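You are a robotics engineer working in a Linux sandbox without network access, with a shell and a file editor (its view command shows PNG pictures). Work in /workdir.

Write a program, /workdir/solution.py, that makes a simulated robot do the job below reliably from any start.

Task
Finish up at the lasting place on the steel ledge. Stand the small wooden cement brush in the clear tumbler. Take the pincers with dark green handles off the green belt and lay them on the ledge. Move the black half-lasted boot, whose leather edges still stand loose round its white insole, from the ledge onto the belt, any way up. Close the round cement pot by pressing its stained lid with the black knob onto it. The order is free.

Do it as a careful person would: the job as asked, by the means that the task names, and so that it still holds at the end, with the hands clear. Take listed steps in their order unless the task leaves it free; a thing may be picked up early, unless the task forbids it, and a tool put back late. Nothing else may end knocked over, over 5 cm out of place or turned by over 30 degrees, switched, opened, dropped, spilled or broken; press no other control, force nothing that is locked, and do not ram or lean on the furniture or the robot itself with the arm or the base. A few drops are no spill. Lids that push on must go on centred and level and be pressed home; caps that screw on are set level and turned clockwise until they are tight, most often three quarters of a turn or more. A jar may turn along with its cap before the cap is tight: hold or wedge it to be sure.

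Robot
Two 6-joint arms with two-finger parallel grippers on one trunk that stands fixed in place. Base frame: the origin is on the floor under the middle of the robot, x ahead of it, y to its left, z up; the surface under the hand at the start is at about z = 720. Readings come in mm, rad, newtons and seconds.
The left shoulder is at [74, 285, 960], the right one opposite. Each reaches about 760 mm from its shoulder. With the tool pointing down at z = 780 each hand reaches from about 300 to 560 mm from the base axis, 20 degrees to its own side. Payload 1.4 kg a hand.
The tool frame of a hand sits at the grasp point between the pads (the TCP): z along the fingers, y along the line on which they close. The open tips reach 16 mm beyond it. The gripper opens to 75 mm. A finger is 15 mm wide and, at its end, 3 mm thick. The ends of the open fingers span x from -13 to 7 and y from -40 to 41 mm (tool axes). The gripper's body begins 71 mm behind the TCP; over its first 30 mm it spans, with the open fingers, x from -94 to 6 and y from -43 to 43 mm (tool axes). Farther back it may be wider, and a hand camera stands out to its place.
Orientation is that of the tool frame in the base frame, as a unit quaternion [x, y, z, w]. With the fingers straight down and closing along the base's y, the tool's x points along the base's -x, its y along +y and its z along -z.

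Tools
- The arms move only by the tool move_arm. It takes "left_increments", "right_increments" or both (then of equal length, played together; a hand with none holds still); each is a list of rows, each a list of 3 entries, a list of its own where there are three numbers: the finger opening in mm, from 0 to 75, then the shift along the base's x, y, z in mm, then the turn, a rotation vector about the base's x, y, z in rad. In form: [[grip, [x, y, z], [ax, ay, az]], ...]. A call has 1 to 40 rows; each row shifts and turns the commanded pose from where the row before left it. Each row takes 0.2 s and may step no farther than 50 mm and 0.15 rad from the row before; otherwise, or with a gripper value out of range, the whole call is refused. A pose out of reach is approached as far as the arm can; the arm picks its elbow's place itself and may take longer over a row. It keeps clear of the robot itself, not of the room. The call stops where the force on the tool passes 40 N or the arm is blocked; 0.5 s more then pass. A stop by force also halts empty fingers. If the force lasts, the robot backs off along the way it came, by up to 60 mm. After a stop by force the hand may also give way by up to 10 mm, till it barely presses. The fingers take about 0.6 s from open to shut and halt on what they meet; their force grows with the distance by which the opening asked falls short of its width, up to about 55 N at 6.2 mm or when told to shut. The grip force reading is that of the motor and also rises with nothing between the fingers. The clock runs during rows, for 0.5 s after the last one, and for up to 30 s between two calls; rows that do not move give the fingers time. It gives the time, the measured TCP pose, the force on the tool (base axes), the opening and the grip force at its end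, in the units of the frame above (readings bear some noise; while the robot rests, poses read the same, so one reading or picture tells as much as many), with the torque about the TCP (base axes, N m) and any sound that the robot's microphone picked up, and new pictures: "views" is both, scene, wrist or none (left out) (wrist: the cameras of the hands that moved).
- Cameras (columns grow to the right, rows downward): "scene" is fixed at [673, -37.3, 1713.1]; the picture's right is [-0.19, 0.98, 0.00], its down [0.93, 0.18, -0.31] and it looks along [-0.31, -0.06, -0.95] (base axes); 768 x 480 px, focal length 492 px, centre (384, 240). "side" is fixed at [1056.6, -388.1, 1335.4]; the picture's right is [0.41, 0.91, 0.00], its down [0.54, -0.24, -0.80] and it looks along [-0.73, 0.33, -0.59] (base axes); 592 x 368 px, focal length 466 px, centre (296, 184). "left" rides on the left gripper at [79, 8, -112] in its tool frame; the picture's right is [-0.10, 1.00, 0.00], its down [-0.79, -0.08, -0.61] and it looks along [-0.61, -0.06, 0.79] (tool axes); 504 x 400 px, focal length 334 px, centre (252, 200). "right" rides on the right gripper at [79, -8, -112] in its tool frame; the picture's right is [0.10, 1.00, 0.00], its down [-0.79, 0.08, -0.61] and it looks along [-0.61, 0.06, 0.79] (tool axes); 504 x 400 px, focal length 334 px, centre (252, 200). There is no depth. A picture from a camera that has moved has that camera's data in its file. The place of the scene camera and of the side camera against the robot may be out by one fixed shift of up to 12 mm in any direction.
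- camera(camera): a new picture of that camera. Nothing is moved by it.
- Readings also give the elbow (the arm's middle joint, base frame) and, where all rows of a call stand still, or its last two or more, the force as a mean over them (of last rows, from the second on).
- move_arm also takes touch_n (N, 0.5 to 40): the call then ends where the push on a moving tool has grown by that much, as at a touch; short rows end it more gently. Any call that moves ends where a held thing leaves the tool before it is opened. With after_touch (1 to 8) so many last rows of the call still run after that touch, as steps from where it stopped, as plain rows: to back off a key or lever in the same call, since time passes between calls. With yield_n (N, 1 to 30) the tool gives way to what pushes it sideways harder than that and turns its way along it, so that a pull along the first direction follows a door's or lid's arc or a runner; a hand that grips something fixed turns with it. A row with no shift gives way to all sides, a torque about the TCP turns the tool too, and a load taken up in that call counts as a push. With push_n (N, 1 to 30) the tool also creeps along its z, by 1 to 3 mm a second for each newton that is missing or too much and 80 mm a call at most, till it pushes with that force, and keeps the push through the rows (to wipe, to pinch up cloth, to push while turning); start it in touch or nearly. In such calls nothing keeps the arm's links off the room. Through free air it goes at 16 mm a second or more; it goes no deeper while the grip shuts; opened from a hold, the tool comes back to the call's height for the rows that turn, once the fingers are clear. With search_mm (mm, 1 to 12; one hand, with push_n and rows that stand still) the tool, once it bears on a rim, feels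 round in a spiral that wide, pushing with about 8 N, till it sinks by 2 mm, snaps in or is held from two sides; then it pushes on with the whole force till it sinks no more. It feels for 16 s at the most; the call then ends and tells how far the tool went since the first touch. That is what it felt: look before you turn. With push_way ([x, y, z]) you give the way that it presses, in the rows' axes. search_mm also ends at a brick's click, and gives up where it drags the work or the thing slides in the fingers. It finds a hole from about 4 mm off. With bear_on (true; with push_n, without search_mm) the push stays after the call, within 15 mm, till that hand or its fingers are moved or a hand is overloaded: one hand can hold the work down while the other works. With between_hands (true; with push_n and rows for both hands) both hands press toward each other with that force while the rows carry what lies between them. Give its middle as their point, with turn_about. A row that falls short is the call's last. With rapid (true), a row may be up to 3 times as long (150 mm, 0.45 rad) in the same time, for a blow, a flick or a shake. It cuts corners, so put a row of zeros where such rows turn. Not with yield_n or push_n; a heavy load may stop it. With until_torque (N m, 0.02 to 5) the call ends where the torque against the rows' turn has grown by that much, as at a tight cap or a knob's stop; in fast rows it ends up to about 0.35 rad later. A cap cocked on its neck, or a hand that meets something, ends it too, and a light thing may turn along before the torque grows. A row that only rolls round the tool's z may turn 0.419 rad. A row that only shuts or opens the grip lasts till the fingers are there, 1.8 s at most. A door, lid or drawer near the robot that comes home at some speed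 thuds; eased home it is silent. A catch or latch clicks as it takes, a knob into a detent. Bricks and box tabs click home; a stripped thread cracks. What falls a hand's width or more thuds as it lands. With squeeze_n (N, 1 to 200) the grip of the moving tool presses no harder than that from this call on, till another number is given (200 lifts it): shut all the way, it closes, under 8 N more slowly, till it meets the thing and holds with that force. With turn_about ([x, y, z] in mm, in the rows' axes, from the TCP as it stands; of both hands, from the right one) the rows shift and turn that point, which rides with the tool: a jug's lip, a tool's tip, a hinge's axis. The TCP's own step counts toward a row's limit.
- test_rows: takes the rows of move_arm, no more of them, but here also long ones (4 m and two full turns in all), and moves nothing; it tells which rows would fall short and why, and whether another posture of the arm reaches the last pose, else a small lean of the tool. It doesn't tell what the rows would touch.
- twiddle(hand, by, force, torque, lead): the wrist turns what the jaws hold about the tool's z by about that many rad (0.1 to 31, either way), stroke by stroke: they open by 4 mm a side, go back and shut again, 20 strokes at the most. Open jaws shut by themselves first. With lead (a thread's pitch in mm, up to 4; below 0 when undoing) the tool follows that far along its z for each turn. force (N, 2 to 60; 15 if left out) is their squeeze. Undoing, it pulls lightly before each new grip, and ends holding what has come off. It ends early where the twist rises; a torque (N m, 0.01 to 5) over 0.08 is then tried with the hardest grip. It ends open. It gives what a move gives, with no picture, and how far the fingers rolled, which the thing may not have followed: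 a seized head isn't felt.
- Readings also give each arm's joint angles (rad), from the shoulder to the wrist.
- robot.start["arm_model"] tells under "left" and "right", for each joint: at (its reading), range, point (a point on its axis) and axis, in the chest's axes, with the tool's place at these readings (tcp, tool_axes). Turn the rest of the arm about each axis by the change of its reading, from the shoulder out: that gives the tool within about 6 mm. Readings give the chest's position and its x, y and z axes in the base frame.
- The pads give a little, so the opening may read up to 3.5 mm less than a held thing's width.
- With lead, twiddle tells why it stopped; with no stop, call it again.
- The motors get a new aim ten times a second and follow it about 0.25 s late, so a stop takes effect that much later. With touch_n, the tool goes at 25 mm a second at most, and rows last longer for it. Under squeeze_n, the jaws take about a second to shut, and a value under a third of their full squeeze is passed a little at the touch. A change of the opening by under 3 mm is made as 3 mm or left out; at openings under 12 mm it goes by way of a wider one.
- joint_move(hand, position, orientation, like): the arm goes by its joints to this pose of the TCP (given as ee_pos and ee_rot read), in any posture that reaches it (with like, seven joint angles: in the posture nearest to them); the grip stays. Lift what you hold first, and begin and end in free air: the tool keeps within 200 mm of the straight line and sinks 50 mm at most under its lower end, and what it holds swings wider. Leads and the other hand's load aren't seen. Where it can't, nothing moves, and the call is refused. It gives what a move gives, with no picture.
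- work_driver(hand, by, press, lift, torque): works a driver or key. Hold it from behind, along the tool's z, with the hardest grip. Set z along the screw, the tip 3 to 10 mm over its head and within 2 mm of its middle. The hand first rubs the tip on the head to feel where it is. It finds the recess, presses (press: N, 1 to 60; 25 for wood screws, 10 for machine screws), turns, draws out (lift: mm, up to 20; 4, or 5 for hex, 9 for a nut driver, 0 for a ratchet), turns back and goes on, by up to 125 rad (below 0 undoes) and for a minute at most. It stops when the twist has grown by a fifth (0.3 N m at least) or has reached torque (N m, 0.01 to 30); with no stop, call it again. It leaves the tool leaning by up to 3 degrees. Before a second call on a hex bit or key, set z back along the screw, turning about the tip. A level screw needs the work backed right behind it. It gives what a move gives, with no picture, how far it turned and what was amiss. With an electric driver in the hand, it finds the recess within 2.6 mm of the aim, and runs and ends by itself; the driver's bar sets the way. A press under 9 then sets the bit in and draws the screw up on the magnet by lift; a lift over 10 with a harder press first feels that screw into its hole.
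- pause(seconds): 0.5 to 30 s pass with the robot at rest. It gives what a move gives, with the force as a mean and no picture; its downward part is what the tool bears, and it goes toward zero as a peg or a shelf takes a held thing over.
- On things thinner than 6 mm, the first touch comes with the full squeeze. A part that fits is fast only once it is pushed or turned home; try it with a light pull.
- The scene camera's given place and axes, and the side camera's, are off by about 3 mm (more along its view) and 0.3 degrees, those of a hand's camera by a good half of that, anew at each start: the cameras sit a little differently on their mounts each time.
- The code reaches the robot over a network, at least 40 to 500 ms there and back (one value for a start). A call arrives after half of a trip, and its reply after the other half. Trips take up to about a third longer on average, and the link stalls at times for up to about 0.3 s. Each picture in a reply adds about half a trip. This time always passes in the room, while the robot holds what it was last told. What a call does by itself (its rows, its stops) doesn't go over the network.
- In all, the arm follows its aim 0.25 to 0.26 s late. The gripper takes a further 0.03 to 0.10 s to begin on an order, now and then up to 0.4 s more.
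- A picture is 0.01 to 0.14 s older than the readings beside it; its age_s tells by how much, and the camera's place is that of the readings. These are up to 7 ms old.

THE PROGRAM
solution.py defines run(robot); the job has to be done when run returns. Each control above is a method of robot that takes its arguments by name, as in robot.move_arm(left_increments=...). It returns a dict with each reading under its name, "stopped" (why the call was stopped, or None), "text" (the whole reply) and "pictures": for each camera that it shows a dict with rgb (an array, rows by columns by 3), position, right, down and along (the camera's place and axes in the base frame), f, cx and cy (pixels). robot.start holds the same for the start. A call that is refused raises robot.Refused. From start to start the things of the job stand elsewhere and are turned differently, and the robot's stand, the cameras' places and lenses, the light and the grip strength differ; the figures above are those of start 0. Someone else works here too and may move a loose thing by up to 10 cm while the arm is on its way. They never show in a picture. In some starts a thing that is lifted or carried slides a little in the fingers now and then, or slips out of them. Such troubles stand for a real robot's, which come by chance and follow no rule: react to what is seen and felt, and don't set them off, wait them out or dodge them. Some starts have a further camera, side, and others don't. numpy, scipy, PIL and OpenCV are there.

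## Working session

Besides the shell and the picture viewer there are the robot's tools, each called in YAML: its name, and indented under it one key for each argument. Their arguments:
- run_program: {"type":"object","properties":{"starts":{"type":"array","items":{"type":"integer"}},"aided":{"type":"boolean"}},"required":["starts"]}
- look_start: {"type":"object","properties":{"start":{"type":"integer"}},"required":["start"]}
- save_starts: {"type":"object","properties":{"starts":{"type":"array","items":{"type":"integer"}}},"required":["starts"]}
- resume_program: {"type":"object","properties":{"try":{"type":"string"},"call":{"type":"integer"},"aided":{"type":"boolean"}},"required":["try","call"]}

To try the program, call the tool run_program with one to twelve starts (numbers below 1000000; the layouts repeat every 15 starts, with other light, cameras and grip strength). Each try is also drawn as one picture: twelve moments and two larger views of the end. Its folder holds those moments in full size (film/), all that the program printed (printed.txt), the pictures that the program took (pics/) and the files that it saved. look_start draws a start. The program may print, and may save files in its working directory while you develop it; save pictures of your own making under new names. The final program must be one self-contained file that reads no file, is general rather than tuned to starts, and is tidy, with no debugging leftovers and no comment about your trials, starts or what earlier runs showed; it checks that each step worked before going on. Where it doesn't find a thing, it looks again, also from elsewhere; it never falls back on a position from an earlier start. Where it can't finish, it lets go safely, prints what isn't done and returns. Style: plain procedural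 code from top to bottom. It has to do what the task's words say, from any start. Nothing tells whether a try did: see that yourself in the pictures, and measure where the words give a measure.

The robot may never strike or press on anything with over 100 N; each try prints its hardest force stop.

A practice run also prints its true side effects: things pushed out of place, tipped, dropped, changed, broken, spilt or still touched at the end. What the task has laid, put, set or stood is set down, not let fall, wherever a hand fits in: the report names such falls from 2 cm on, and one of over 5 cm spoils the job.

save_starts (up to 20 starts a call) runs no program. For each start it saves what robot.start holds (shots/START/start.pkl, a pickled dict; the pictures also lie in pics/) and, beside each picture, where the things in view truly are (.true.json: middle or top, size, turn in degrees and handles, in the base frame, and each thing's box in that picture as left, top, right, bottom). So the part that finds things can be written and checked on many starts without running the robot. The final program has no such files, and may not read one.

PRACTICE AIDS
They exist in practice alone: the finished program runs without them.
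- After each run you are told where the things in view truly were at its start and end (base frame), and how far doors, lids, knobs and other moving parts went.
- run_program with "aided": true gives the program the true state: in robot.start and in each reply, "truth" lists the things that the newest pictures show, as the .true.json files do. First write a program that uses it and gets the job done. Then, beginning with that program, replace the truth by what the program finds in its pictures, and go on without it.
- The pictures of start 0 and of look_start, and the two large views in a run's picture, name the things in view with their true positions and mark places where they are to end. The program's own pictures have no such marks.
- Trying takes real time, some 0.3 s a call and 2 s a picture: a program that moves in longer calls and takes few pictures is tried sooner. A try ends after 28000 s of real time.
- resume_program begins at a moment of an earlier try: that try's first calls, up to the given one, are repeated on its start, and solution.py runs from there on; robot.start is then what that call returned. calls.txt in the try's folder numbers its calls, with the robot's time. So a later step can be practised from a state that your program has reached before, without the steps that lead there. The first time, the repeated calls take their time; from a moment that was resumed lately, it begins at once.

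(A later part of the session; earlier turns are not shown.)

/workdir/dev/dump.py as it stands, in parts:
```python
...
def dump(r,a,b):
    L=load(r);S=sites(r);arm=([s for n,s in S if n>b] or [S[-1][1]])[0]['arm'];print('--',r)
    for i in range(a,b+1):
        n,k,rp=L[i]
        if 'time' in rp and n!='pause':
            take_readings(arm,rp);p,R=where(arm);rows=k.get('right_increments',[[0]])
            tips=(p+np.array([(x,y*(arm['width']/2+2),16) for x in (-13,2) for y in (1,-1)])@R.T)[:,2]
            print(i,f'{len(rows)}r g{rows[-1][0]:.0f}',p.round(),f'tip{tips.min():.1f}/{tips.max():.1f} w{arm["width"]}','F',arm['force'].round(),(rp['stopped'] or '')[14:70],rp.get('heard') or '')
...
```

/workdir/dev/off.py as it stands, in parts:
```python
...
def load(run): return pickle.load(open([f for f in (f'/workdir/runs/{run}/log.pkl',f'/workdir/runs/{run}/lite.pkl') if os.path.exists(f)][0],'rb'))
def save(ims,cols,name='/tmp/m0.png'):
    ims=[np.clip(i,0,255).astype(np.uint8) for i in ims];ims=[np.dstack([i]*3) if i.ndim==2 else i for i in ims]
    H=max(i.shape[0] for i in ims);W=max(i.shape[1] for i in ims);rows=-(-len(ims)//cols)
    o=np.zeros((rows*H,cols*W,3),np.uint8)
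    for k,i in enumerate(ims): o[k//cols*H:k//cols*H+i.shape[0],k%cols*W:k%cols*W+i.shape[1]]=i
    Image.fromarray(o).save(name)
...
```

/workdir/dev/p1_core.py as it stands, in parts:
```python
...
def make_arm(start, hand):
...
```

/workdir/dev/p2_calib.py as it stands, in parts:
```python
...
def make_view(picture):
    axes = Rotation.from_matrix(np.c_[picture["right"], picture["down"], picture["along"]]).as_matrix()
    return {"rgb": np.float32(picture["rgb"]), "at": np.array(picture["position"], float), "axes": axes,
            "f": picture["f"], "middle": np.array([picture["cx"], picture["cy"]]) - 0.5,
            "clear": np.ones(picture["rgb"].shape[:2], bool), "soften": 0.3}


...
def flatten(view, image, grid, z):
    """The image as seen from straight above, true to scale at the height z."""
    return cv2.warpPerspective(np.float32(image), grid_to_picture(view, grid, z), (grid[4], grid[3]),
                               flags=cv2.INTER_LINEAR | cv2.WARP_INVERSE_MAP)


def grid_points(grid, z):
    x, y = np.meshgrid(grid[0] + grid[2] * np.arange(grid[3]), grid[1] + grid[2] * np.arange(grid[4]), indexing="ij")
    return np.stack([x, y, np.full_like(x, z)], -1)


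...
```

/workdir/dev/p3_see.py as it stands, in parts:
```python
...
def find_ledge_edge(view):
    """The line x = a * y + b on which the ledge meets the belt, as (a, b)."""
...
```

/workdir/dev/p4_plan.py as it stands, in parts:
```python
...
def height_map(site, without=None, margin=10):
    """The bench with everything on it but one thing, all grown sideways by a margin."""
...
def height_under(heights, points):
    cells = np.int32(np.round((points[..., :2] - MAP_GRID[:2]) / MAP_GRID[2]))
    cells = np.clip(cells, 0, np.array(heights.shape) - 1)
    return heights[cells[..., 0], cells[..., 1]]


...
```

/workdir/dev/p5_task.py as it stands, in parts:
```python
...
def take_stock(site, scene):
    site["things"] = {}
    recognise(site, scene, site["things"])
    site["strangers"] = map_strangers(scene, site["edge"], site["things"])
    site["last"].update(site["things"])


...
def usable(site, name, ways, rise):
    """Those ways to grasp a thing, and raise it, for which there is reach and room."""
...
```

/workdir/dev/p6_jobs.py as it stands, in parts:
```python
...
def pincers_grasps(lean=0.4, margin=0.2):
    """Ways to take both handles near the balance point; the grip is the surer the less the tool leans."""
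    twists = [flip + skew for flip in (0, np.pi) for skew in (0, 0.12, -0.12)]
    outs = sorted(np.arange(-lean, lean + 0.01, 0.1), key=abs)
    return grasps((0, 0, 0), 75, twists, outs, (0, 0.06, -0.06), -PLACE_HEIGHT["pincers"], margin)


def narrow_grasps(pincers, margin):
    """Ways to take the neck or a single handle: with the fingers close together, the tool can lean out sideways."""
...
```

run_program:
  starts: [209,210,211,212,213,214,215,216,217,218,219,220]

```text
start 209: the program ran to its end; ended at 368 s after 240 calls; force stops 0; side effects: none; picture: runs/036_start209/film.png
truly, at the start (base frame, mm): cement brush middle [457.0, -360.0, 720.0], turned 0.0 degrees; tea glass top [365.0, 75.0, 732.0], turned 6.0 degrees; lasting pincers middle [551.0, -162.0, 724.0], turned 163.0 degrees; steel ledge top [307.0, 300.0, 720.0], turned 0.0 degrees; half-lasted boot middle [330.0, -231.0, 755.0], turned -89.0 degrees; cement pot middle [361.0, -495.0, 751.0], turned -36.0 degrees; outer heel margin of the first open boot middle [246.0, -180.0, 790.0], turned to 72.0 degrees (shut 0.0, open 125.0); tumbler middle [365.0, 75.0, 766.0], turned 6.0 degrees; outer ball margin of the first open boot middle [247.0, -253.0, 799.0], turned to 72.0 degrees (shut 0.0, open 125.0); inner heel margin of the first open boot middle [241.0, -185.0, 730.0], turned to 72.0 degrees (shut 0.0, open 125.0); lasted boot middle [516.0, 66.0, 749.0], turned 84.0 degrees; inner ball margin of the first open boot middle [241.0, -259.0, 731.0], turned to 72.0 degrees (shut 0.0, open 125.0); green pincer handle middle [565.0, -140.0, 724.0], turned to 12.9 degrees (shut 0.0, open 32.0); cement pot lid middle [510.0, -450.0, 733.0], turned 0.0 degrees
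truly, at the end (base frame, mm): cement brush middle [385.0, 105.0, 816.0], turned 148.0 degrees; tea glass top [367.0, 78.0, 732.0], turned 5.0 degrees; lasting pincers middle [306.0, -194.0, 728.0], turned -120.0 degrees; steel ledge top [307.0, 300.0, 720.0], turned 0.0 degrees; half-lasted boot middle [561.0, -361.0, 751.0], turned -79.0 degrees; cement pot middle [361.0, -495.0, 751.0], turned -36.0 degrees; cement pot lid middle [361.0, -495.0, 792.0], turned -15.0 degrees; flask cap middle [152.0, 672.0, 636.0], turned 0.0 degrees; outer ball margin of the first open boot middle [483.0, -397.0, 795.0], turned to 71.8 degrees (shut 0.0, open 125.0); inner ball margin of the first open boot middle [478.0, -404.0, 727.0], turned to 72.2 degrees (shut 0.0, open 125.0); outer heel margin of the first open boot middle [469.0, -325.0, 786.0], turned to 71.8 degrees (shut 0.0, open 125.0); inner heel margin of the first open boot middle [465.0, -332.0, 726.0], turned to 70.6 degrees (shut 0.0, open 125.0); lasted boot middle [526.0, 396.0, 779.0], turned -19.0 degrees; vacuum flask middle [152.0, 672.0, 549.0], turned 0.0 degrees
truly, parts that move: outer heel margin of the first open boot turns from 0 (shut) to 125 (open) degrees: 72 at the start, 71.8 to 72 on the way, 71.8 at the end; outer ball margin of the first open boot turns from 0 (shut) to 125 (open) degrees: 72 at the start, 71.8 to 72 on the way, 71.8 at the end; inner heel margin of the first open boot turns from 0 (shut) to 125 (open) degrees: 72 at the start, 70.3 to 72 on the way, 70.6 at the end; inner ball margin of the first open boot turns from 0 (shut) to 125 (open) degrees: 72 at the start, 72 to 72.2 on the way, 72.2 at the end; green pincer handle turns from 0 (shut) to 32 (open) degrees: 12.9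 at the start, -0 to 12.9 on the way, -0 at the end; start button slides from 0 (shut) to 4 (open) mm: -0 at the start, -0 to -0 on the way, -0 at the end; belt direction switch turns from -40 (shut) to 40 (open) degrees: -40 at the start, -40 to -40 on the way, -40 at the end; stop button slides from 0 (shut) to 4 (open) mm: -0 at the start, -0 to -0 on the way, -0 at the end
All done.

start 210: the program ran to its end; ended at 383 s after 228 calls; force stops 0; side effects: none; picture: runs/036_start210/film.png
truly, at the start (base frame, mm): cement brush middle [457.0, -310.0, 720.0], turned 0.0 degrees; tea glass top [245.0, 147.0, 732.0], turned -98.0 degrees; lasting pincers middle [604.0, -134.0, 724.0], turned -177.0 degrees; steel ledge top [307.0, 350.0, 720.0], turned 0.0 degrees; half-lasted boot middle [330.0, -181.0, 755.0], turned -89.0 degrees; cement pot middle [279.0, -411.0, 751.0], turned -172.0 degrees; outer ball margin of the first open boot middle [247.0, -203.0, 799.0], turned to 72.0 degrees (shut 0.0, open 125.0); tumbler middle [245.0, 147.0, 766.0], turned -98.0 degrees; outer heel margin of the first open boot middle [246.0, -130.0, 790.0], turned to 72.0 degrees (shut 0.0, open 125.0); inner ball margin of the first open boot middle [241.0, -209.0, 731.0], turned to 72.0 degrees (shut 0.0, open 125.0); inner heel margin of the first open boot middle [241.0, -135.0, 730.0], turned to 72.0 degrees (shut 0.0, open 125.0); lasted boot middle [516.0, 116.0, 749.0], turned 84.0 degrees; cement pot lid middle [510.0, -400.0, 733.0], turned 0.0 degrees; green pincer handle middle [609.0, -109.0, 724.0], turned to 12.9 degrees (shut 0.0, open 32.0)
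truly, at the end (base frame, mm): cement brush middle [256.0, 185.0, 816.0], turned 171.0 degrees; tea glass top [247.0, 154.0, 732.0], turned -99.0 degrees; lasting pincers middle [315.0, -236.0, 728.0], turned -74.0 degrees; steel ledge top [307.0, 350.0, 720.0], turned 0.0 degrees; half-lasted boot middle [569.0, -177.0, 751.0], turned -85.0 degrees; cement pot middle [278.0, -411.0, 751.0], turned -173.0 degrees; cement pot lid middle [278.0, -411.0, 792.0], turned -16.0 degrees; lasted boot middle [526.0, 446.0, 779.0], turned -19.0 degrees; start button middle [551.0, -717.0, 788.0], slid to -0.0 (shut 0.0, open 4.0); green pincer handle middle [302.0, -227.0, 728.0], turned to 0.0 degrees (shut 0.0, open 32.0)
truly, parts that move: outer ball margin of the first open boot turns from 0 (shut) to 125 (open) degrees: 72 at the start, 71.9 to 72 on the way, 71.9 at the end; outer heel margin of the first open boot turns from 0 (shut) to 125 (open) degrees: 72 at the start, 71.8 to 72 on the way, 71.8 at the end; inner ball margin of the first open boot turns from 0 (shut) to 125 (open) degrees: 72 at the start, 72 to 72.1 on the way, 72.1 at the end; inner heel margin of the first open boot turns from 0 (shut) to 125 (open) degrees: 72 at the start, 72 to 72.1 on the way, 72.1 at the end; green pincer handle turns from 0 (shut) to 32 (open) degrees: 12.9 at the start, -0 to 12.9 on the way, 0 at the end; start button slides from 0 (shut) to 4 (open) mm: -0 at the start, -0 to -0 on the way, -0 at the end; belt direction switch turns from -40 (shut) to 40 (open) degrees: -40 at the start, -40 to -40 on the way, -40 at the end
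Trouble in laying the pincers on the ledge: the pincers cannot be seen where expected
All done.

start 211: the program ran to its end; ended at 396 s after 246 calls; force stops 0; side effects: none; picture: runs/036_start211/film.png
truly, at the start (base frame, mm): cement brush middle [457.0, -310.0, 720.0], turned 0.0 degrees; tea glass top [232.0, 25.0, 732.0], turned 0.0 degrees; lasting pincers middle [583.0, -114.0, 724.0], turned -22.0 degrees; steel ledge top [307.0, 350.0, 720.0], turned 0.0 degrees; half-lasted boot middle [330.0, -181.0, 755.0], turned -89.0 degrees; cement pot middle [360.0, -407.0, 751.0], turned 108.0 degrees; tumbler middle [232.0, 25.0, 766.0], turned 0.0 degrees; lasted boot middle [516.0, 116.0, 749.0], turned 84.0 degrees; outer heel margin of the first open boot middle [246.0, -130.0, 790.0], turned to 72.0 degrees (shut 0.0, open 125.0); outer ball margin of the first open boot middle [247.0, -203.0, 799.0], turned to 72.0 degrees (shut 0.0, open 125.0); start button middle [551.0, -717.0, 788.0], slid to -0.0 (shut 0.0, open 4.0); green pincer handle middle [567.0, -135.0, 724.0], turned to 12.9 degrees (shut 0.0, open 32.0); cement pot lid middle [510.0, -400.0, 733.0], turned 0.0 degrees; lasted boot middle [640.0, 192.0, 749.0], turned 102.0 degrees
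truly, at the end (base frame, mm): cement brush middle [246.0, 62.0, 816.0], turned 166.0 degrees; tea glass top [235.0, 31.0, 732.0], turned 0.0 degrees; lasting pincers middle [315.0, -164.0, 728.0], turned 60.0 degrees; steel ledge top [307.0, 350.0, 720.0], turned 0.0 degrees; half-lasted boot middle [578.0, -181.0, 751.0], turned -88.0 degrees; cement pot middle [360.0, -407.0, 751.0], turned 108.0 degrees; cement pot lid middle [360.0, -407.0, 792.0], turned -8.0 degrees; flask cap middle [152.0, 722.0, 636.0], turned 0.0 degrees; lasted boot middle [526.0, 446.0, 779.0], turned -19.0 degrees; lasted boot middle [543.0, 638.0, 779.0], turned 2.0 degrees
truly, parts that move: outer heel margin of the first open boot turns from 0 (shut) to 125 (open) degrees: 72 at the start, 71.8 to 72 on the way, 71.8 at the end; outer ball margin of the first open boot turns from 0 (shut) to 125 (open) degrees: 72 at the start, 71.8 to 72 on the way, 71.8 at the end; start button slides from 0 (shut) to 4 (open) mm: -0 at the start, -0 to -0 on the way, -0 at the end; green pincer handle turns from 0 (shut) to 32 (open) degrees: 12.9 at the start, -0 to 12.9 on the way, -0 at the end; belt speed dial turns from -60 (shut) to 60 (open) degrees: -60 at the start, -60 to -60 on the way, -60 at the end; belt direction switch turns from -40 (shut) to 40 (open) degrees: -40 at the start, -40 to -40 on the way, -40 at the end; stop button slides from 0 (shut) to 4 (open) mm: -0 at the start, -0 to -0 on the way, -0 at the end; inner ball margin of the first open boot turns from 0 (shut) to 125 (open) degrees: 72.1 at the start, 72.1 to 72.1 on the way, 72.1 at the end
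All done.

start 212: the program ran to its end; ended at 693 s after 296 calls; force stops 0; side effects: pincers was dropped, not set down; lasting pincers was let fall 8 cm into its place; picture: runs/036_start212/film.png
truly, at the start (base frame, mm): cement brush middle [457.0, -310.0, 720.0], turned 0.0 degrees; tea glass top [351.0, 8.0, 732.0], turned -12.0 degrees; lasting pincers middle [691.0, -161.0, 724.0], turned -145.0 degrees; steel ledge top [307.0, 350.0, 720.0], turned 0.0 degrees; half-lasted boot middle [330.0, -181.0, 755.0], turned -89.0 degrees; cement pot middle [292.0, -403.0, 751.0], turned -164.0 degrees; outer ball margin of the first open boot middle [247.0, -203.0, 799.0], turned to 72.0 degrees (shut 0.0, open 125.0); inner ball margin of the first open boot middle [241.0, -209.0, 731.0], turned to 72.0 degrees (shut 0.0, open 125.0); outer heel margin of the first open boot middle [246.0, -130.0, 790.0], turned to 72.0 degrees (shut 0.0, open 125.0); tumbler middle [351.0, 8.0, 766.0], turned -12.0 degrees; inner heel margin of the first open boot middle [241.0, -135.0, 730.0], turned to 72.0 degrees (shut 0.0, open 125.0); cement pot lid middle [510.0, -400.0, 733.0], turned 0.0 degrees; lasted boot middle [516.0, 116.0, 749.0], turned 84.0 degrees
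truly, at the end (base frame, mm): cement brush middle [370.0, 39.0, 816.0], turned 148.0 degrees; tea glass top [353.0, 11.0, 732.0], turned -13.0 degrees; lasting pincers middle [498.0, -379.0, 725.0], turned -130.0 degrees; steel ledge top [307.0, 350.0, 720.0], turned 0.0 degrees; half-lasted boot middle [547.0, -173.0, 751.0], turned -80.0 degrees; cement pot middle [291.0, -406.0, 751.0], turned -161.0 degrees; cement pot lid middle [291.0, -406.0, 792.0], turned -6.0 degrees; lasted boot middle [526.0, 446.0, 779.0], turned -19.0 degrees; green pincer handle middle [498.0, -364.0, 725.0], turned to 0.0 degrees (shut 0.0, open 32.0)
truly, parts that move: outer ball margin of the first open boot turns from 0 (shut) to 125 (open) degrees: 72 at the start, 71.8 to 72 on the way, 71.8 at the end; inner ball margin of the first open boot turns from 0 (shut) to 125 (open) degrees: 72 at the start, 72 to 72.1 on the way, 72.1 at the end; outer heel margin of the first open boot turns from 0 (shut) to 125 (open) degrees: 72 at the start, 71.8 to 72 on the way, 71.8 at the end; inner heel margin of the first open boot turns from 0 (shut) to 125 (open) degrees: 72 at the start, 72 to 72.2 on the way, 72.2 at the end; green pincer handle turns from 0 (shut) to 32 (open) degrees: 12.9 at the start, -0 to 12.9 on the way, 0 at the end; belt direction switch turns from -40 (shut) to 40 (open) degrees: -40 at the start, -40 to -40 on the way, -40 at the end; belt speed dial turns from -60 (shut) to 60 (open) degrees: -60 at the start, -60 to -60 on the way, -60 at the end
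Trouble in moving the boot onto the belt: the pincers cannot be seen where expected
Trouble in laying the pincers on the ledge: the arm does not get there: stopped in row 6 (right hand): the held thing left the tool; the commanded pose is now the measured one
Trouble in laying the pincers on the ledge: the arm does not get there: stopped in row 5 (right hand): the held thing left the tool; the commanded pose is now the measured one
Trouble in laying the pincers on the ledge: there is no way to take the pincers and lay them down
Trouble in laying the pincers on the ledge: there is no way to take the pincers and lay them down
Trouble in laying the pincers on the ledge: there is no way to take the pincers and lay them down
Trouble in laying the pincers on the ledge: there is no way to take the pincers and lay them down
Trouble in laying the pincers on the ledge: there is no way to take the pincers and lay them down
Trouble in laying the pincers on the ledge: there is no way to take the pincers and lay them down
Trouble in laying the pincers on the ledge: there is no way to take the pincers and lay them down
Trouble in laying the pincers on the ledge: there is no way to take the pincers and lay them down
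Not done: laying the pincers on the ledge

start 213: the program ran to its end; ended at 694 s after 348 calls; force stops 0; side effects: none; picture: runs/036_start213/film.png
truly, at the start (base frame, mm): cement brush middle [457.0, -310.0, 720.0], turned 0.0 degrees; tea glass top [233.0, 29.0, 732.0], turned 1.0 degrees; lasting pincers middle [600.0, -210.0, 724.0], turned 110.0 degrees; steel ledge top [307.0, 350.0, 720.0], turned 0.0 degrees; half-lasted boot middle [330.0, -181.0, 755.0], turned -89.0 degrees; cement pot middle [330.0, -379.0, 751.0], turned -102.0 degrees; tumbler middle [233.0, 29.0, 766.0], turned 1.0 degrees; outer heel margin of the first open boot middle [246.0, -130.0, 790.0], turned to 72.0 degrees (shut 0.0, open 125.0); outer ball margin of the first open boot middle [247.0, -203.0, 799.0], turned to 72.0 degrees (shut 0.0, open 125.0); inner heel margin of the first open boot middle [241.0, -135.0, 730.0], turned to 72.0 degrees (shut 0.0, open 125.0); inner ball margin of the first open boot middle [241.0, -209.0, 731.0], turned to 72.0 degrees (shut 0.0, open 125.0); lasted boot middle [516.0, 116.0, 749.0], turned 84.0 degrees; cement pot lid middle [510.0, -400.0, 733.0], turned 0.0 degrees
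truly, at the end (base frame, mm): cement brush middle [234.0, 63.0, 816.0], turned 175.0 degrees; tea glass top [234.0, 31.0, 732.0], turned 1.0 degrees; lasting pincers middle [309.0, -219.0, 728.0], turned 60.0 degrees; steel ledge top [307.0, 350.0, 720.0], turned 0.0 degrees; half-lasted boot middle [575.0, -160.0, 751.0], turned -68.0 degrees; cement pot middle [330.0, -379.0, 751.0], turned -102.0 degrees; cement pot lid middle [330.0, -379.0, 792.0], turned -6.0 degrees; flask cap middle [152.0, 722.0, 636.0], turned 0.0 degrees; green pincer handle middle [311.0, -234.0, 728.0], turned to 0.0 degrees (shut 0.0, open 32.0); lasted boot middle [526.0, 446.0, 779.0], turned -19.0 degrees; lasted boot middle [543.0, 638.0, 779.0], turned 2.0 degrees; start button middle [551.0, -717.0, 788.0], slid to -0.0 (shut 0.0, open 4.0)
truly, parts that move: outer heel margin of the first open boot turns from 0 (shut) to 125 (open) degrees: 72 at the start, 71.7 to 72 on the way, 71.7 at the end; outer ball margin of the first open boot turns from 0 (shut) to 125 (open) degrees: 72 at the start, 71.7 to 72 on the way, 71.7 at the end; inner heel margin of the first open boot turns from 0 (shut) to 125 (open) degrees: 72 at the start, 72 to 72.3 on the way, 72.3 at the end; inner ball margin of the first open boot turns from 0 (shut) to 125 (open) degrees: 72 at the start, 72 to 72.3 on the way, 72.3 at the end; start button slides from 0 (shut) to 4 (open) mm: -0 at the start, -0 to -0 on the way, -0 at the end; green pincer handle turns from 0 (shut) to 32 (open) degrees: 12.9 at the start, -0 to 12.9 on the way, 0 at the end; belt direction switch turns from -40 (shut) to 40 (open) degrees: -40 at the start, -40 to -40 on the way, -40 at the end; stop button slides from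 0 (shut) to 4 (open) mm: -0 at the start, -0 to -0 on the way, -0 at the end
Trouble in standing the brush in the tumbler: the arm does not get there: stopped in row 1 (right hand): the held thing left the tool; the commanded pose is now the measured one
Trouble in laying the pincers on the ledge: the arm does not get there: stopped in row 7 (right hand): the held thing left the tool; the commanded pose is now the measured one
All done.

start 214: the program ran to its end; ended at 459 s after 248 calls; force stops 0; side effects: none; picture: runs/036_start214/film.png
truly, at the start (base frame, mm): cement brush middle [507.0, -360.0, 720.0], turned 0.0 degrees; tea glass top [389.0, 45.0, 732.0], turned -138.0 degrees; lasting pincers middle [618.0, -225.0, 724.0], turned -111.0 degrees; steel ledge top [357.0, 300.0, 720.0], turned 0.0 degrees; half-lasted boot middle [380.0, -231.0, 755.0], turned -89.0 degrees; cement pot middle [388.0, -521.0, 751.0], turned 164.0 degrees; outer heel margin of the first open boot middle [296.0, -180.0, 790.0], turned to 72.0 degrees (shut 0.0, open 125.0); tumbler middle [389.0, 45.0, 766.0], turned -138.0 degrees; inner heel margin of the first open boot middle [291.0, -185.0, 730.0], turned to 72.0 degrees (shut 0.0, open 125.0); outer ball margin of the first open boot middle [297.0, -253.0, 799.0], turned to 72.0 degrees (shut 0.0, open 125.0); inner ball margin of the first open boot middle [291.0, -259.0, 731.0], turned to 72.0 degrees (shut 0.0, open 125.0); lasted boot middle [566.0, 66.0, 749.0], turned 84.0 degrees
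truly, at the end (base frame, mm): cement brush middle [407.0, 74.0, 816.0], turned 145.0 degrees; tea glass top [390.0, 46.0, 732.0], turned -138.0 degrees; lasting pincers middle [374.0, -335.0, 728.0], turned -75.0 degrees; steel ledge top [357.0, 300.0, 720.0], turned 0.0 degrees; half-lasted boot middle [619.0, -229.0, 751.0], turned -85.0 degrees; cement pot middle [389.0, -524.0, 751.0], turned 165.0 degrees; cement pot lid middle [389.0, -524.0, 792.0], turned -16.0 degrees; flask cap middle [202.0, 672.0, 636.0], turned 0.0 degrees; green pincer handle middle [380.0, -321.0, 728.0], turned to 0.0 degrees (shut 0.0, open 32.0); vacuum flask middle [202.0, 672.0, 549.0], turned 0.0 degrees
truly, parts that move: outer heel margin of the first open boot turns from 0 (shut) to 125 (open) degrees: 72 at the start, 71.8 to 72 on the way, 71.8 at the end; inner heel margin of the first open boot turns from 0 (shut) to 125 (open) degrees: 72 at the start, 69.7 to 72.1 on the way, 70 at the end; outer ball margin of the first open boot turns from 0 (shut) to 125 (open) degrees: 72 at the start, 71.8 to 72 on the way, 71.8 at the end; inner ball margin of the first open boot turns from 0 (shut) to 125 (open) degrees: 72 at the start, 72 to 72.2 on the way, 72.2 at the end; green pincer handle turns from 0 (shut) to 32 (open) degrees: 12.9 at the start, -0 to 12.9 on the way, 0 at the end; start button slides from 0 (shut) to 4 (open) mm: -0 at the start, -0 to -0 on the way, -0 at the end; belt direction switch turns from -40 (shut) to 40 (open) degrees: -40 at the start, -40 to -40 on the way, -40 at the end; stop button slides from 0 (shut) to 4 (open) mm: -0 at the start, -0 to -0 on the way, -0 at the end
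Trouble in moving the boot onto the belt: the arm does not get there: stopped in row 22 (right hand): the held thing left the tool; the commanded pose is now the measured one
All done.

start 215: the program ran to its end; ended at 379 s after 235 calls; force stops 0; side effects: none; picture: runs/036_start215/film.png
truly, at the start (base frame, mm): cement brush middle [507.0, -260.0, 720.0], turned 0.0 degrees; tea glass top [410.0, 115.0, 732.0], turned -100.0 degrees; lasting pincers middle [585.0, -131.0, 724.0], turned -81.0 degrees; steel ledge top [357.0, 400.0, 720.0], turned 0.0 degrees; half-lasted boot middle [380.0, -131.0, 755.0], turned -89.0 degrees; cement pot middle [352.0, -341.0, 751.0], turned -95.0 degrees; outer heel margin of the first open boot middle [296.0, -80.0, 790.0], turned to 72.0 degrees (shut 0.0, open 125.0); outer ball margin of the first open boot middle [297.0, -153.0, 799.0], turned to 72.0 degrees (shut 0.0, open 125.0); tumbler middle [410.0, 115.0, 766.0], turned -100.0 degrees; inner heel margin of the first open boot middle [291.0, -85.0, 730.0], turned to 72.0 degrees (shut 0.0, open 125.0); inner ball margin of the first open boot middle [291.0, -159.0, 731.0], turned to 72.0 degrees (shut 0.0, open 125.0); lasted boot middle [566.0, 166.0, 749.0], turned 84.0 degrees; green pincer handle middle [559.0, -128.0, 724.0], turned to 12.9 degrees (shut 0.0, open 32.0)
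truly, at the end (base frame, mm): cement brush middle [430.0, 143.0, 816.0], turned 154.0 degrees; tea glass top [411.0, 116.0, 732.0], turned -100.0 degrees; lasting pincers middle [366.0, -188.0, 728.0], turned -61.0 degrees; steel ledge top [357.0, 400.0, 720.0], turned 0.0 degrees; half-lasted boot middle [614.0, -127.0, 751.0], turned -86.0 degrees; cement pot middle [352.0, -341.0, 751.0], turned -95.0 degrees; cement pot lid middle [352.0, -341.0, 792.0], turned -2.0 degrees; flask cap middle [202.0, 772.0, 636.0], turned 0.0 degrees
truly, parts that move: outer heel margin of the first open boot turns from 0 (shut) to 125 (open) degrees: 72 at the start, 71.8 to 72 on the way, 71.8 at the end; outer ball margin of the first open boot turns from 0 (shut) to 125 (open) degrees: 72 at the start, 71.8 to 72 on the way, 71.8 at the end; inner heel margin of the first open boot turns from 0 (shut) to 125 (open) degrees: 72 at the start, 69.6 to 72.1 on the way, 70.1 at the end; inner ball margin of the first open boot turns from 0 (shut) to 125 (open) degrees: 72 at the start, 72 to 72.2 on the way, 72.2 at the end; green pincer handle turns from 0 (shut) to 32 (open) degrees: 12.9 at the start, -0 to 12.9 on the way, 0 at the end; start button slides from 0 (shut) to 4 (open) mm: -0 at the start, -0 to -0 on the way, -0 at the end; belt direction switch turns from -40 (shut) to 40 (open) degrees: -40 at the start, -40 to -40 on the way, -40 at the end
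All done.

start 216: the program ran to its end; ended at 387 s after 244 calls; force stops 0; side effects: none; picture: runs/036_start216/film.png
truly, at the start (base frame, mm): cement brush middle [507.0, -310.0, 720.0], turned 0.0 degrees; tea glass top [285.0, 201.0, 732.0], turned 166.0 degrees; lasting pincers middle [617.0, -220.0, 724.0], turned 92.0 degrees; steel ledge top [357.0, 350.0, 720.0], turned 0.0 degrees; half-lasted boot middle [380.0, -181.0, 755.0], turned -89.0 degrees; cement pot middle [353.0, -392.0, 751.0], turned 99.0 degrees; outer ball margin of the first open boot middle [297.0, -203.0, 799.0], turned to 72.0 degrees (shut 0.0, open 125.0); outer heel margin of the first open boot middle [296.0, -130.0, 790.0], turned to 72.0 degrees (shut 0.0, open 125.0); inner heel margin of the first open boot middle [291.0, -135.0, 730.0], turned to 72.0 degrees (shut 0.0, open 125.0); inner ball margin of the first open boot middle [291.0, -209.0, 731.0], turned to 72.0 degrees (shut 0.0, open 125.0); tumbler middle [285.0, 201.0, 766.0], turned 166.0 degrees; lasted boot middle [566.0, 116.0, 749.0], turned 84.0 degrees; cement pot lid middle [560.0, -400.0, 733.0], turned 0.0 degrees
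truly, at the end (base frame, mm): cement brush middle [293.0, 235.0, 816.0], turned 166.0 degrees; tea glass top [286.0, 204.0, 732.0], turned 165.0 degrees; lasting pincers middle [367.0, -232.0, 728.0], turned 120.0 degrees; steel ledge top [357.0, 350.0, 720.0], turned 0.0 degrees; half-lasted boot middle [621.0, -178.0, 751.0], turned -87.0 degrees; cement pot middle [353.0, -392.0, 751.0], turned 99.0 degrees; cement pot lid middle [353.0, -392.0, 792.0], turned -4.0 degrees; green pincer handle middle [381.0, -237.0, 728.0], turned to 0.0 degrees (shut 0.0, open 32.0)
truly, parts that move: outer ball margin of the first open boot turns from 0 (shut) to 125 (open) degrees: 72 at the start, 71.9 to 72 on the way, 71.9 at the end; outer heel margin of the first open boot turns from 0 (shut) to 125 (open) degrees: 72 at the start, 71.8 to 72 on the way, 71.8 at the end; inner heel margin of the first open boot turns from 0 (shut) to 125 (open) degrees: 72 at the start, 69.7 to 72.1 on the way, 70 at the end; inner ball margin of the first open boot turns from 0 (shut) to 125 (open) degrees: 72 at the start, 72 to 72.1 on the way, 72.1 at the end; green pincer handle turns from 0 (shut) to 32 (open) degrees: 12.9 at the start, -0 to 12.9 on the way, 0 at the end; start button slides from 0 (shut) to 4 (open) mm: -0 at the start, -0 to -0 on the way, -0 at the end; belt direction switch turns from -40 (shut) to 40 (open) degrees: -40 at the start, -40 to -40 on the way, -40 at the end; stop button slides from 0 (shut) to 4 (open) mm: -0 at the start, -0 to -0 on the way, -0 at the end
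All done.

start 217: the program ran to its end; ended at 315 s after 197 calls; force stops 0; side effects: none; picture: runs/036_start217/film.png
truly, at the start (base frame, mm): cement brush middle [457.0, -310.0, 720.0], turned 0.0 degrees; tea glass top [361.0, 114.0, 732.0], turned 83.0 degrees; lasting pincers middle [582.0, -103.0, 724.0], turned 148.0 degrees; steel ledge top [307.0, 350.0, 720.0], turned 0.0 degrees; half-lasted boot middle [330.0, -181.0, 755.0], turned -89.0 degrees; cement pot middle [334.0, -503.0, 751.0], turned 179.0 degrees; outer ball margin of the first open boot middle [247.0, -203.0, 799.0], turned to 72.0 degrees (shut 0.0, open 125.0); outer heel margin of the first open boot middle [246.0, -130.0, 790.0], turned to 72.0 degrees (shut 0.0, open 125.0); tumbler middle [361.0, 114.0, 766.0], turned 83.0 degrees; inner ball margin of the first open boot middle [241.0, -209.0, 731.0], turned to 72.0 degrees (shut 0.0, open 125.0); inner heel margin of the first open boot middle [241.0, -135.0, 730.0], turned to 72.0 degrees (shut 0.0, open 125.0); cement pot lid middle [510.0, -400.0, 733.0], turned 0.0 degrees; lasted boot middle [516.0, 116.0, 749.0], turned 84.0 degrees; green pincer handle middle [601.0, -85.0, 724.0], turned to 12.9 degrees (shut 0.0, open 32.0)
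truly, at the end (base frame, mm): cement brush middle [379.0, 146.0, 816.0], turned 159.0 degrees; tea glass top [363.0, 118.0, 732.0], turned 84.0 degrees; lasting pincers middle [316.0, -151.0, 728.0], turned -107.0 degrees; steel ledge top [307.0, 350.0, 720.0], turned 0.0 degrees; half-lasted boot middle [557.0, -314.0, 751.0], turned -84.0 degrees; cement pot middle [336.0, -503.0, 751.0], turned 179.0 degrees; cement pot lid middle [336.0, -503.0, 792.0], turned -24.0 degrees; flask cap middle [152.0, 722.0, 636.0], turned 0.0 degrees; outer ball margin of the first open boot middle [477.0, -344.0, 795.0], turned to 71.8 degrees (shut 0.0, open 125.0); lasted boot middle [526.0, 446.0, 779.0], turned -19.0 degrees; inner ball margin of the first open boot middle [471.0, -350.0, 727.0], turned to 72.1 degrees (shut 0.0, open 125.0); start button middle [551.0, -717.0, 788.0], slid to -0.0 (shut 0.0, open 4.0); outer heel margin of the first open boot middle [469.0, -271.0, 786.0], turned to 71.8 degrees (shut 0.0, open 125.0)
truly, parts that move: outer ball margin of the first open boot turns from 0 (shut) to 125 (open) degrees: 72 at the start, 71.8 to 72 on the way, 71.8 at the end; outer heel margin of the first open boot turns from 0 (shut) to 125 (open) degrees: 72 at the start, 71.8 to 72 on the way, 71.8 at the end; inner ball margin of the first open boot turns from 0 (shut) to 125 (open) degrees: 72 at the start, 72 to 72.1 on the way, 72.1 at the end; inner heel margin of the first open boot turns from 0 (shut) to 125 (open) degrees: 72 at the start, 72 to 72.2 on the way, 72.2 at the end; green pincer handle turns from 0 (shut) to 32 (open) degrees: 12.9 at the start, -0 to 12.9 on the way, 0 at the end; start button slides from 0 (shut) to 4 (open)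 mm: -0 at the start, -0 to -0 on the way, -0 at the end; belt direction switch turns from -40 (shut) to 40 (open) degrees: -40 at the start, -40 to -40 on the way, -40 at the end; stop button slides from 0 (shut) to 4 (open) mm: -0 at the start, -0 to -0 on the way, -0 at the end
All done.

start 218: the program ran to its end; ended at 417 s after 241 calls; force stops 0; side effects: none; picture: runs/036_start218/film.png
truly, at the start (base frame, mm): cement brush middle [457.0, -310.0, 720.0], turned 0.0 degrees; tea glass top [259.0, 94.0, 732.0], turned -95.0 degrees; lasting pincers middle [648.0, -157.0, 724.0], turned 166.0 degrees; steel ledge top [307.0, 350.0, 720.0], turned 0.0 degrees; half-lasted boot middle [330.0, -181.0, 755.0], turned -89.0 degrees; cement pot middle [259.0, -432.0, 751.0], turned -21.0 degrees; outer heel margin of the first open boot middle [246.0, -130.0, 790.0], turned to 72.0 degrees (shut 0.0, open 125.0); tumbler middle [259.0, 94.0, 766.0], turned -95.0 degrees; outer ball margin of the first open boot middle [247.0, -203.0, 799.0], turned to 72.0 degrees (shut 0.0, open 125.0); inner heel margin of the first open boot middle [241.0, -135.0, 730.0], turned to 72.0 degrees (shut 0.0, open 125.0); inner ball margin of the first open boot middle [241.0, -209.0, 731.0], turned to 72.0 degrees (shut 0.0, open 125.0); lasted boot middle [516.0, 116.0, 749.0], turned 84.0 degrees; cement pot lid middle [510.0, -400.0, 733.0], turned 0.0 degrees
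truly, at the end (base frame, mm): cement brush middle [270.0, 131.0, 816.0], turned 164.0 degrees; tea glass top [261.0, 100.0, 732.0], turned -96.0 degrees; lasting pincers middle [309.0, -270.0, 728.0], turned 120.0 degrees; steel ledge top [307.0, 350.0, 720.0], turned 0.0 degrees; half-lasted boot middle [582.0, -170.0, 751.0], turned -80.0 degrees; cement pot middle [258.0, -432.0, 751.0], turned -21.0 degrees; cement pot lid middle [258.0, -432.0, 792.0], turned -18.0 degrees; flask cap middle [152.0, 722.0, 636.0], turned 0.0 degrees; green pincer handle middle [323.0, -276.0, 728.0], turned to 0.0 degrees (shut 0.0, open 32.0); lasted boot middle [526.0, 446.0, 779.0], turned -19.0 degrees; lasted boot middle [543.0, 638.0, 779.0], turned 2.0 degrees; start button middle [551.0, -717.0, 788.0], slid to -0.0 (shut 0.0, open 4.0)
truly, parts that move: outer heel margin of the first open boot turns from 0 (shut) to 125 (open) degrees: 72 at the start, 71.8 to 72 on the way, 71.8 at the end; outer ball margin of the first open boot turns from 0 (shut) to 125 (open) degrees: 72 at the start, 71.8 to 72 on the way, 71.8 at the end; inner heel margin of the first open boot turns from 0 (shut) to 125 (open) degrees: 72 at the start, 69.7 to 72.1 on the way, 70.1 at the end; inner ball margin of the first open boot turns from 0 (shut) to 125 (open) degrees: 72 at the start, 72 to 72.2 on the way, 72.2 at the end; start button slides from 0 (shut) to 4 (open) mm: -0 at the start, -0 to -0 on the way, -0 at the end; green pincer handle turns from 0 (shut) to 32 (open) degrees: 12.9 at the start, -0 to 12.9 on the way, 0 at the end; belt direction switch turns from -40 (shut) to 40 (open) degrees: -40 at the start, -40 to -40 on the way, -40 at the end; stop button slides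 from 0 (shut) to 4 (open) mm: -0 at the start, -0 to -0 on the way, -0 at the end
All done.

start 219: the program ran to its end; ended at 455 s after 272 calls; force stops 0; side effects: none; picture: runs/036_start219/film.png
truly, at the start (base frame, mm): cement brush middle [457.0, -310.0, 720.0], turned 0.0 degrees; tea glass top [304.0, 24.0, 732.0], turned 110.0 degrees; lasting pincers middle [596.0, -134.0, 724.0], turned -44.0 degrees; steel ledge top [307.0, 350.0, 720.0], turned 0.0 degrees; half-lasted boot middle [330.0, -181.0, 755.0], turned -89.0 degrees; cement pot middle [240.0, -410.0, 751.0], turned -39.0 degrees; tumbler middle [304.0, 24.0, 766.0], turned 110.0 degrees; outer heel margin of the first open boot middle [246.0, -130.0, 790.0], turned to 72.0 degrees (shut 0.0, open 125.0); outer ball margin of the first open boot middle [247.0, -203.0, 799.0], turned to 72.0 degrees (shut 0.0, open 125.0); cement pot lid middle [510.0, -400.0, 733.0], turned 0.0 degrees; inner heel margin of the first open boot middle [241.0, -135.0, 730.0], turned to 72.0 degrees (shut 0.0, open 125.0); inner ball margin of the first open boot middle [241.0, -209.0, 731.0], turned to 72.0 degrees (shut 0.0, open 125.0); lasted boot middle [516.0, 116.0, 749.0], turned 84.0 degrees; green pincer handle middle [574.0, -147.0, 724.0], turned to 12.9 degrees (shut 0.0, open 32.0); start button middle [551.0, -717.0, 788.0], slid to -0.0 (shut 0.0, open 4.0)
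truly, at the end (base frame, mm): cement brush middle [323.0, 61.0, 816.0], turned 160.0 degrees; tea glass top [309.0, 32.0, 732.0], turned 112.0 degrees; lasting pincers middle [318.0, -282.0, 728.0], turned -62.0 degrees; steel ledge top [307.0, 350.0, 720.0], turned 0.0 degrees; half-lasted boot middle [560.0, -176.0, 751.0], turned -86.0 degrees; cement pot middle [240.0, -410.0, 751.0], turned -39.0 degrees; cement pot lid middle [240.0, -410.0, 792.0], turned 2.0 degrees; flask cap middle [152.0, 722.0, 636.0], turned 0.0 degrees; green pincer handle middle [304.0, -276.0, 728.0], turned to 0.0 degrees (shut 0.0, open 32.0); lasted boot middle [526.0, 446.0, 779.0], turned -19.0 degrees; lasted boot middle [543.0, 638.0, 779.0], turned 2.0 degrees; start button middle [551.0, -717.0, 788.0], slid to -0.0 (shut 0.0, open 4.0)
truly, parts that move: outer heel margin of the first open boot turns from 0 (shut) to 125 (open) degrees: 72 at the start, 71.9 to 72 on the way, 71.9 at the end; outer ball margin of the first open boot turns from 0 (shut) to 125 (open) degrees: 72 at the start, 71.9 to 72 on the way, 71.9 at the end; inner heel margin of the first open boot turns from 0 (shut) to 125 (open) degrees: 72 at the start, 72 to 72.1 on the way, 72.1 at the end; inner ball margin of the first open boot turns from 0 (shut) to 125 (open) degrees: 72 at the start, 72 to 72.1 on the way, 72.1 at the end; green pincer handle turns from 0 (shut) to 32 (open) degrees: 12.9 at the start, -0 to 12.9 on the way, 0 at the end; start button slides from 0 (shut) to 4 (open) mm: -0 at the start, -0 to -0 on the way, -0 at the end; belt direction switch turns from -40 (shut) to 40 (open) degrees: -40 at the start, -40 to -40 on the way, -40 at the end; stop button slides from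 0 (shut) to 4 (open) mm: -0 at the start, -0 to -0 on the way, -0 at the end
Trouble in closing the cement pot: the arm does not get there: stopped in row 1 (right hand): the held thing left the tool; the commanded pose is now the measured one
Trouble in moving the boot onto the belt: the arm does not get there: stopped in row 6 (right hand): the held thing left the tool; the commanded pose is now the measured one
All done.

start 220: the program ran to its end; ended at 382 s after 207 calls; force stops 0; side effects: none; picture: runs/036_start220/film.png
truly, at the start (base frame, mm): cement brush middle [407.0, -310.0, 720.0], turned 0.0 degrees; tea glass top [279.0, 20.0, 732.0], turned -143.0 degrees; lasting pincers middle [545.0, -136.0, 724.0], turned -168.0 degrees; steel ledge top [257.0, 350.0, 720.0], turned 0.0 degrees; half-lasted boot middle [280.0, -181.0, 755.0], turned -89.0 degrees; cement pot middle [252.0, -406.0, 751.0], turned 42.0 degrees; tumbler middle [279.0, 20.0, 766.0], turned -143.0 degrees; outer heel margin of the first open boot middle [196.0, -130.0, 790.0], turned to 72.0 degrees (shut 0.0, open 125.0); outer ball margin of the first open boot middle [197.0, -203.0, 799.0], turned to 72.0 degrees (shut 0.0, open 125.0); cement pot lid middle [460.0, -400.0, 733.0], turned 0.0 degrees; inner heel margin of the first open boot middle [191.0, -135.0, 730.0], turned to 72.0 degrees (shut 0.0, open 125.0); lasted boot middle [466.0, 116.0, 749.0], turned 84.0 degrees; inner ball margin of the first open boot middle [191.0, -209.0, 731.0], turned to 72.0 degrees (shut 0.0, open 125.0); green pincer handle middle [546.0, -110.0, 724.0], turned to 12.9 degrees (shut 0.0, open 32.0); lasted boot middle [590.0, 192.0, 749.0], turned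 102.0 degrees
truly, at the end (base frame, mm): cement brush middle [294.0, 55.0, 816.0], turned 157.0 degrees; tea glass top [281.0, 25.0, 732.0], turned -144.0 degrees; lasting pincers middle [259.0, -215.0, 728.0], turned -120.0 degrees; steel ledge top [257.0, 350.0, 720.0], turned 0.0 degrees; half-lasted boot middle [510.0, -172.0, 751.0], turned -85.0 degrees; cement pot middle [253.0, -406.0, 751.0], turned 42.0 degrees; cement pot lid middle [253.0, -406.0, 792.0], turned -17.0 degrees; flask cap middle [102.0, 722.0, 636.0], turned 0.0 degrees; lasted boot middle [493.0, 638.0, 779.0], turned 2.0 degrees; lasted boot middle [476.0, 446.0, 779.0], turned -19.0 degrees; start button middle [501.0, -717.0, 788.0], slid to -0.0 (shut 0.0, open 4.0); stop button middle [501.0, -783.0, 788.0], slid to -0.0 (shut 0.0, open 4.0); green pincer handle middle [257.0, -200.0, 728.0], turned to 0.0 degrees (shut 0.0, open 32.0); belt direction switch middle [564.0, -726.0, 792.0], turned to -40.0 degrees (shut -40.0, open 40.0)
truly, parts that move: outer heel margin of the first open boot turns from 0 (shut) to 125 (open) degrees: 72 at the start, 71.8 to 72 on the way, 71.8 at the end; outer ball margin of the first open boot turns from 0 (shut) to 125 (open) degrees: 72 at the start, 71.8 to 72 on the way, 71.8 at the end; inner heel margin of the first open boot turns from 0 (shut) to 125 (open) degrees: 72 at the start, 72 to 72.2 on the way, 72.2 at the end; inner ball margin of the first open boot turns from 0 (shut) to 125 (open) degrees: 72 at the start, 72 to 72.2 on the way, 72.2 at the end; green pincer handle turns from 0 (shut) to 32 (open) degrees: 12.9 at the start, -0 to 12.9 on the way, 0 at the end; start button slides from 0 (shut) to 4 (open) mm: -0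 at the start, -0 to -0 on the way, -0 at the end; stop button slides from 0 (shut) to 4 (open) mm: -0 at the start, -0 to -0 on the way, -0 at the end; belt direction switch turns from -40 (shut) to 40 (open) degrees: -40 at the start, -40 to -40 on the way, -40 at the end
All done.
```

```bash
cd /workdir/dev; cd ../runs/036_start212; ls; ls pics | tail -60 | grep png | tr '\n' ' '; sed -n '205,275p' calls.txt | cut -c1-110
```

```text
calls.txt
film
film.png
pics
printed.txt
solution.py
219_scene.png 220_scene.png 223_right.png 227_right.png 247_scene.png 248_scene.png 251_right.png 255_right.png 272_scene.png 273_scene.png 276_right.png 280_right.png 297_scene.png 298_scene.png 302_scene.png 303_scene.png 307_scene.png 308_scene.png 312_scene.png 313_scene.png 317_scene.png 318_scene.png 322_scene.png 323_scene.png 327_scene.png 328_scene.png 331_scene.png 332_scene.png 335_scene.png 336_scene.png 205 336.6 s move_arm
206 337.7 s move_arm
207 343.3 s move_arm
208 344.6 s move_arm
209 345.4 s move_arm
210 346.3 s move_arm
211 347.6 s move_arm
212 349.3 s move_arm
213 352.2 s move_arm
214 356.1 s move_arm
215 356.2 s camera
216 356.4 s camera
217 362.8 s move_arm
218 363.9 s pause
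219 364.1 s camera
220 366.2 s move_arm
221 367.1 s move_arm
222 368.2 s pause
223 368.3 s camera
224 370.1 s move_arm
225 371.6 s move_arm
226 372.6 s move_arm
227 373.7 s move_arm
228 374.7 s move_arm
229 375.9 s move_arm
230 377.1 s move_arm
231 378.1 s move_arm
232 380.2 s move_arm
233 382.2 s move_arm
234 383.3 s move_arm
235 385.4 s move_arm
236 387.3 s move_arm
237 389.0 s move_arm
238 392.4 s move_arm
239 392.6 s camera
240 392.8 s camera
241 399.3 s move_arm
242 400.5 s pause
243 400.6 s camera
244 402.7 s move_arm
245 403.6 s move_arm
246 404.8 s pause
247 404.9 s camera
248 406.6 s move_arm
249 407.5 s move_arm
250 408.3 s move_arm
251 409.6 s move_arm
252 410.6 s move_arm
253 411.7 s move_arm
254 412.7 s move_arm
255 413.8 s move_arm
256 416.0 s move_arm
257 418.1 s move_arm
258 419.2 s move_arm
259 421.2 s move_arm
260 423.0 s move_arm
261 425.3 s move_arm
262 428.8 s move_arm
263 428.9 s camera
264 429.1 s camera
265 460.4 s move_arm
266 461.7 s move_arm
267 461.9 s camera
268 462.1 s camera
269 493.4 s move_arm
270 494.9 s move_arm
271 495.0 s camera
272 495.2 s camera
273 526.5 s move_arm
274 527.8 s move_arm
275 527.9 s camera
```

View /workdir/runs/036_start212/film.png

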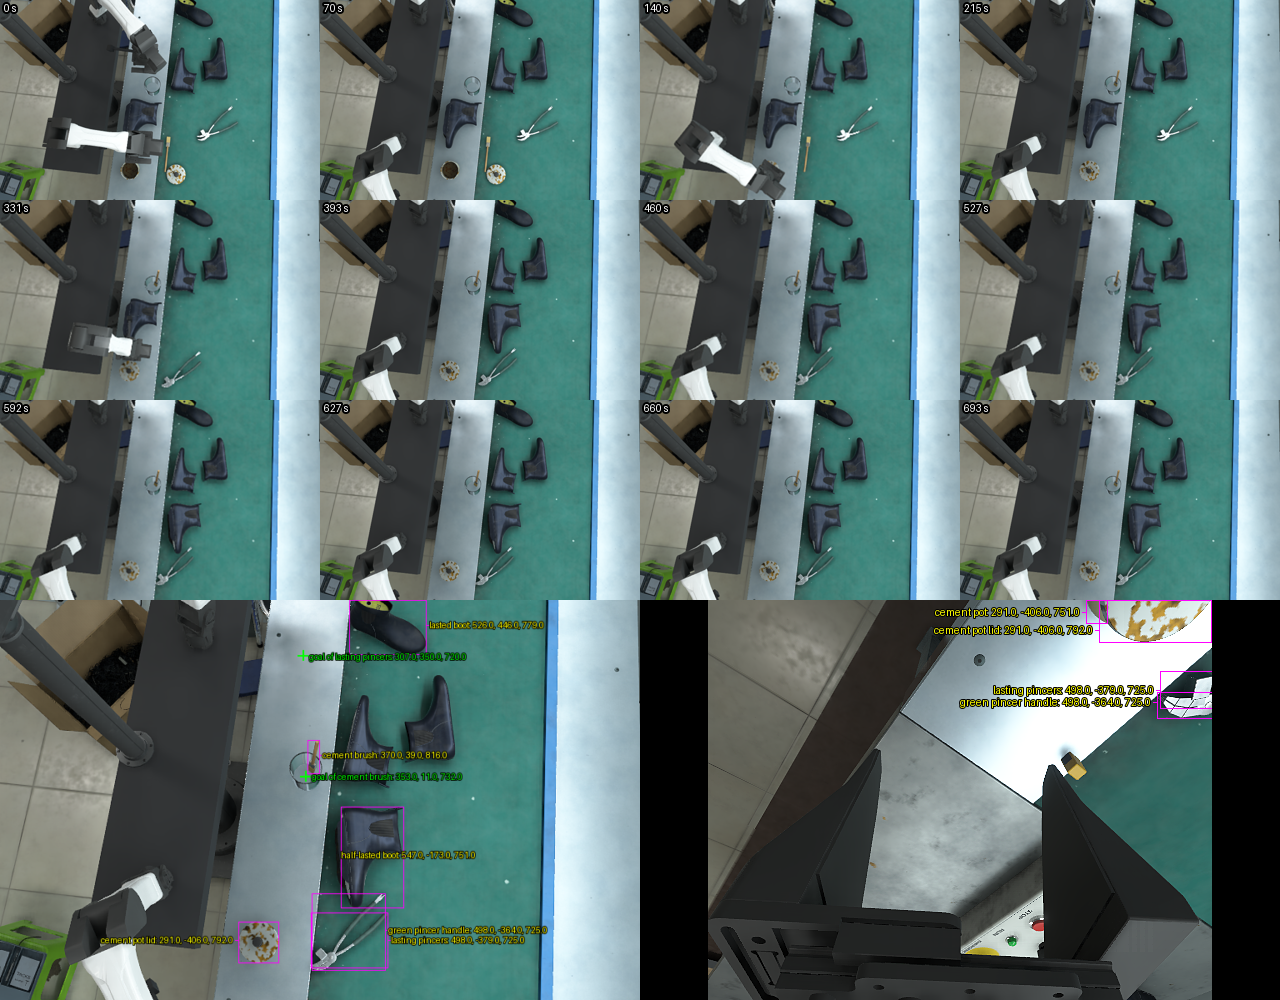

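```bash
cd /workdir/dev; cat ../runs/036_start212/pics/336_scene.json | head -c 500; echo; cat >> off.py <<'E'
def picview(run,name):
    j=json.load(open(f'/workdir/runs/{run}/pics/{name}.json'));j['rgb']=np.array(Image.open(f'/workdir/runs/{run}/pics/{name}.png').convert('RGB'));return make_view(j)
def newsite():
    return {"arm": make_arm(pickle.load(open('/workdir/shots/0/start.pkl','rb')), "right"), "things": {}, "last": {}, "held": None, "barred": [],"fallen": set(), "touch": 3.0, "pressed": True, "pressings": 0}
E
cat > t22.py <<'E'
from off import *
r='036_start212';v=picview(r,'336_scene');s=newsite();s['edge']=find_ledge_edge(v)
s['last']['boot']={'at':np.array([500,-250,756.])}
take_stock(s,v);print({k:(t['at'].round(),round(t['yaw'],2),round(float(t['score']),2)) for k,t in s['things'].items()})
pickle.dump(s,open('/workdir/dev/site212.pkl','wb'))
p=s['things']['pincers']
for nm,ways in (('sound',pincers_grasps()),('wide',pincers_grasps(0.7,0.1)),('narrow',narrow_grasps(p,0.2))):
    print(' ',nm,len(list(usable(s,'pincers',ways,45))),len(ways))
g=(200.,-650.,1.5,400,500);im=flatten(v,v['rgb'],g,720.);im[...,0]+=70*(height_under(height_map(s,'pincers',5),grid_points(g,0))>721)
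save([im,picview(r,'255_right')['rgb'],picview(r,'280_right')['rgb']],3)
E
python t22.py
```

```text
{"position": [430.1, -358.8, 2095.3], "right": [0.9943, 0.1069, 0.0], "down": [0.1043, -0.9701, -0.2191], "along": [-0.0234, 0.2178, -0.9757], "f": 659.4, "cx": 384.0, "cy": 240.0, "age_s": 0.102}
{'lid': (array([ 295., -416.,  790.]), 0.0, 0.61), 'pot': (array([ 295., -416.,  782.]), 0.0, 0.61), 'tumbler': (array([355.,   4., 812.]), 0.0, 0.79), 'brush': (array([363.,  -9., 852.]), 0.0, 0.99), 'pincers': (array([ 506., -387.,  726.]), np.float64(-2.28), 0.64), 'boot': (array([ 504., -273.,  756.]), np.float64(-1.37), 0.92)}
  sound 47 162
  wide 107 270
  narrow 165 882
```

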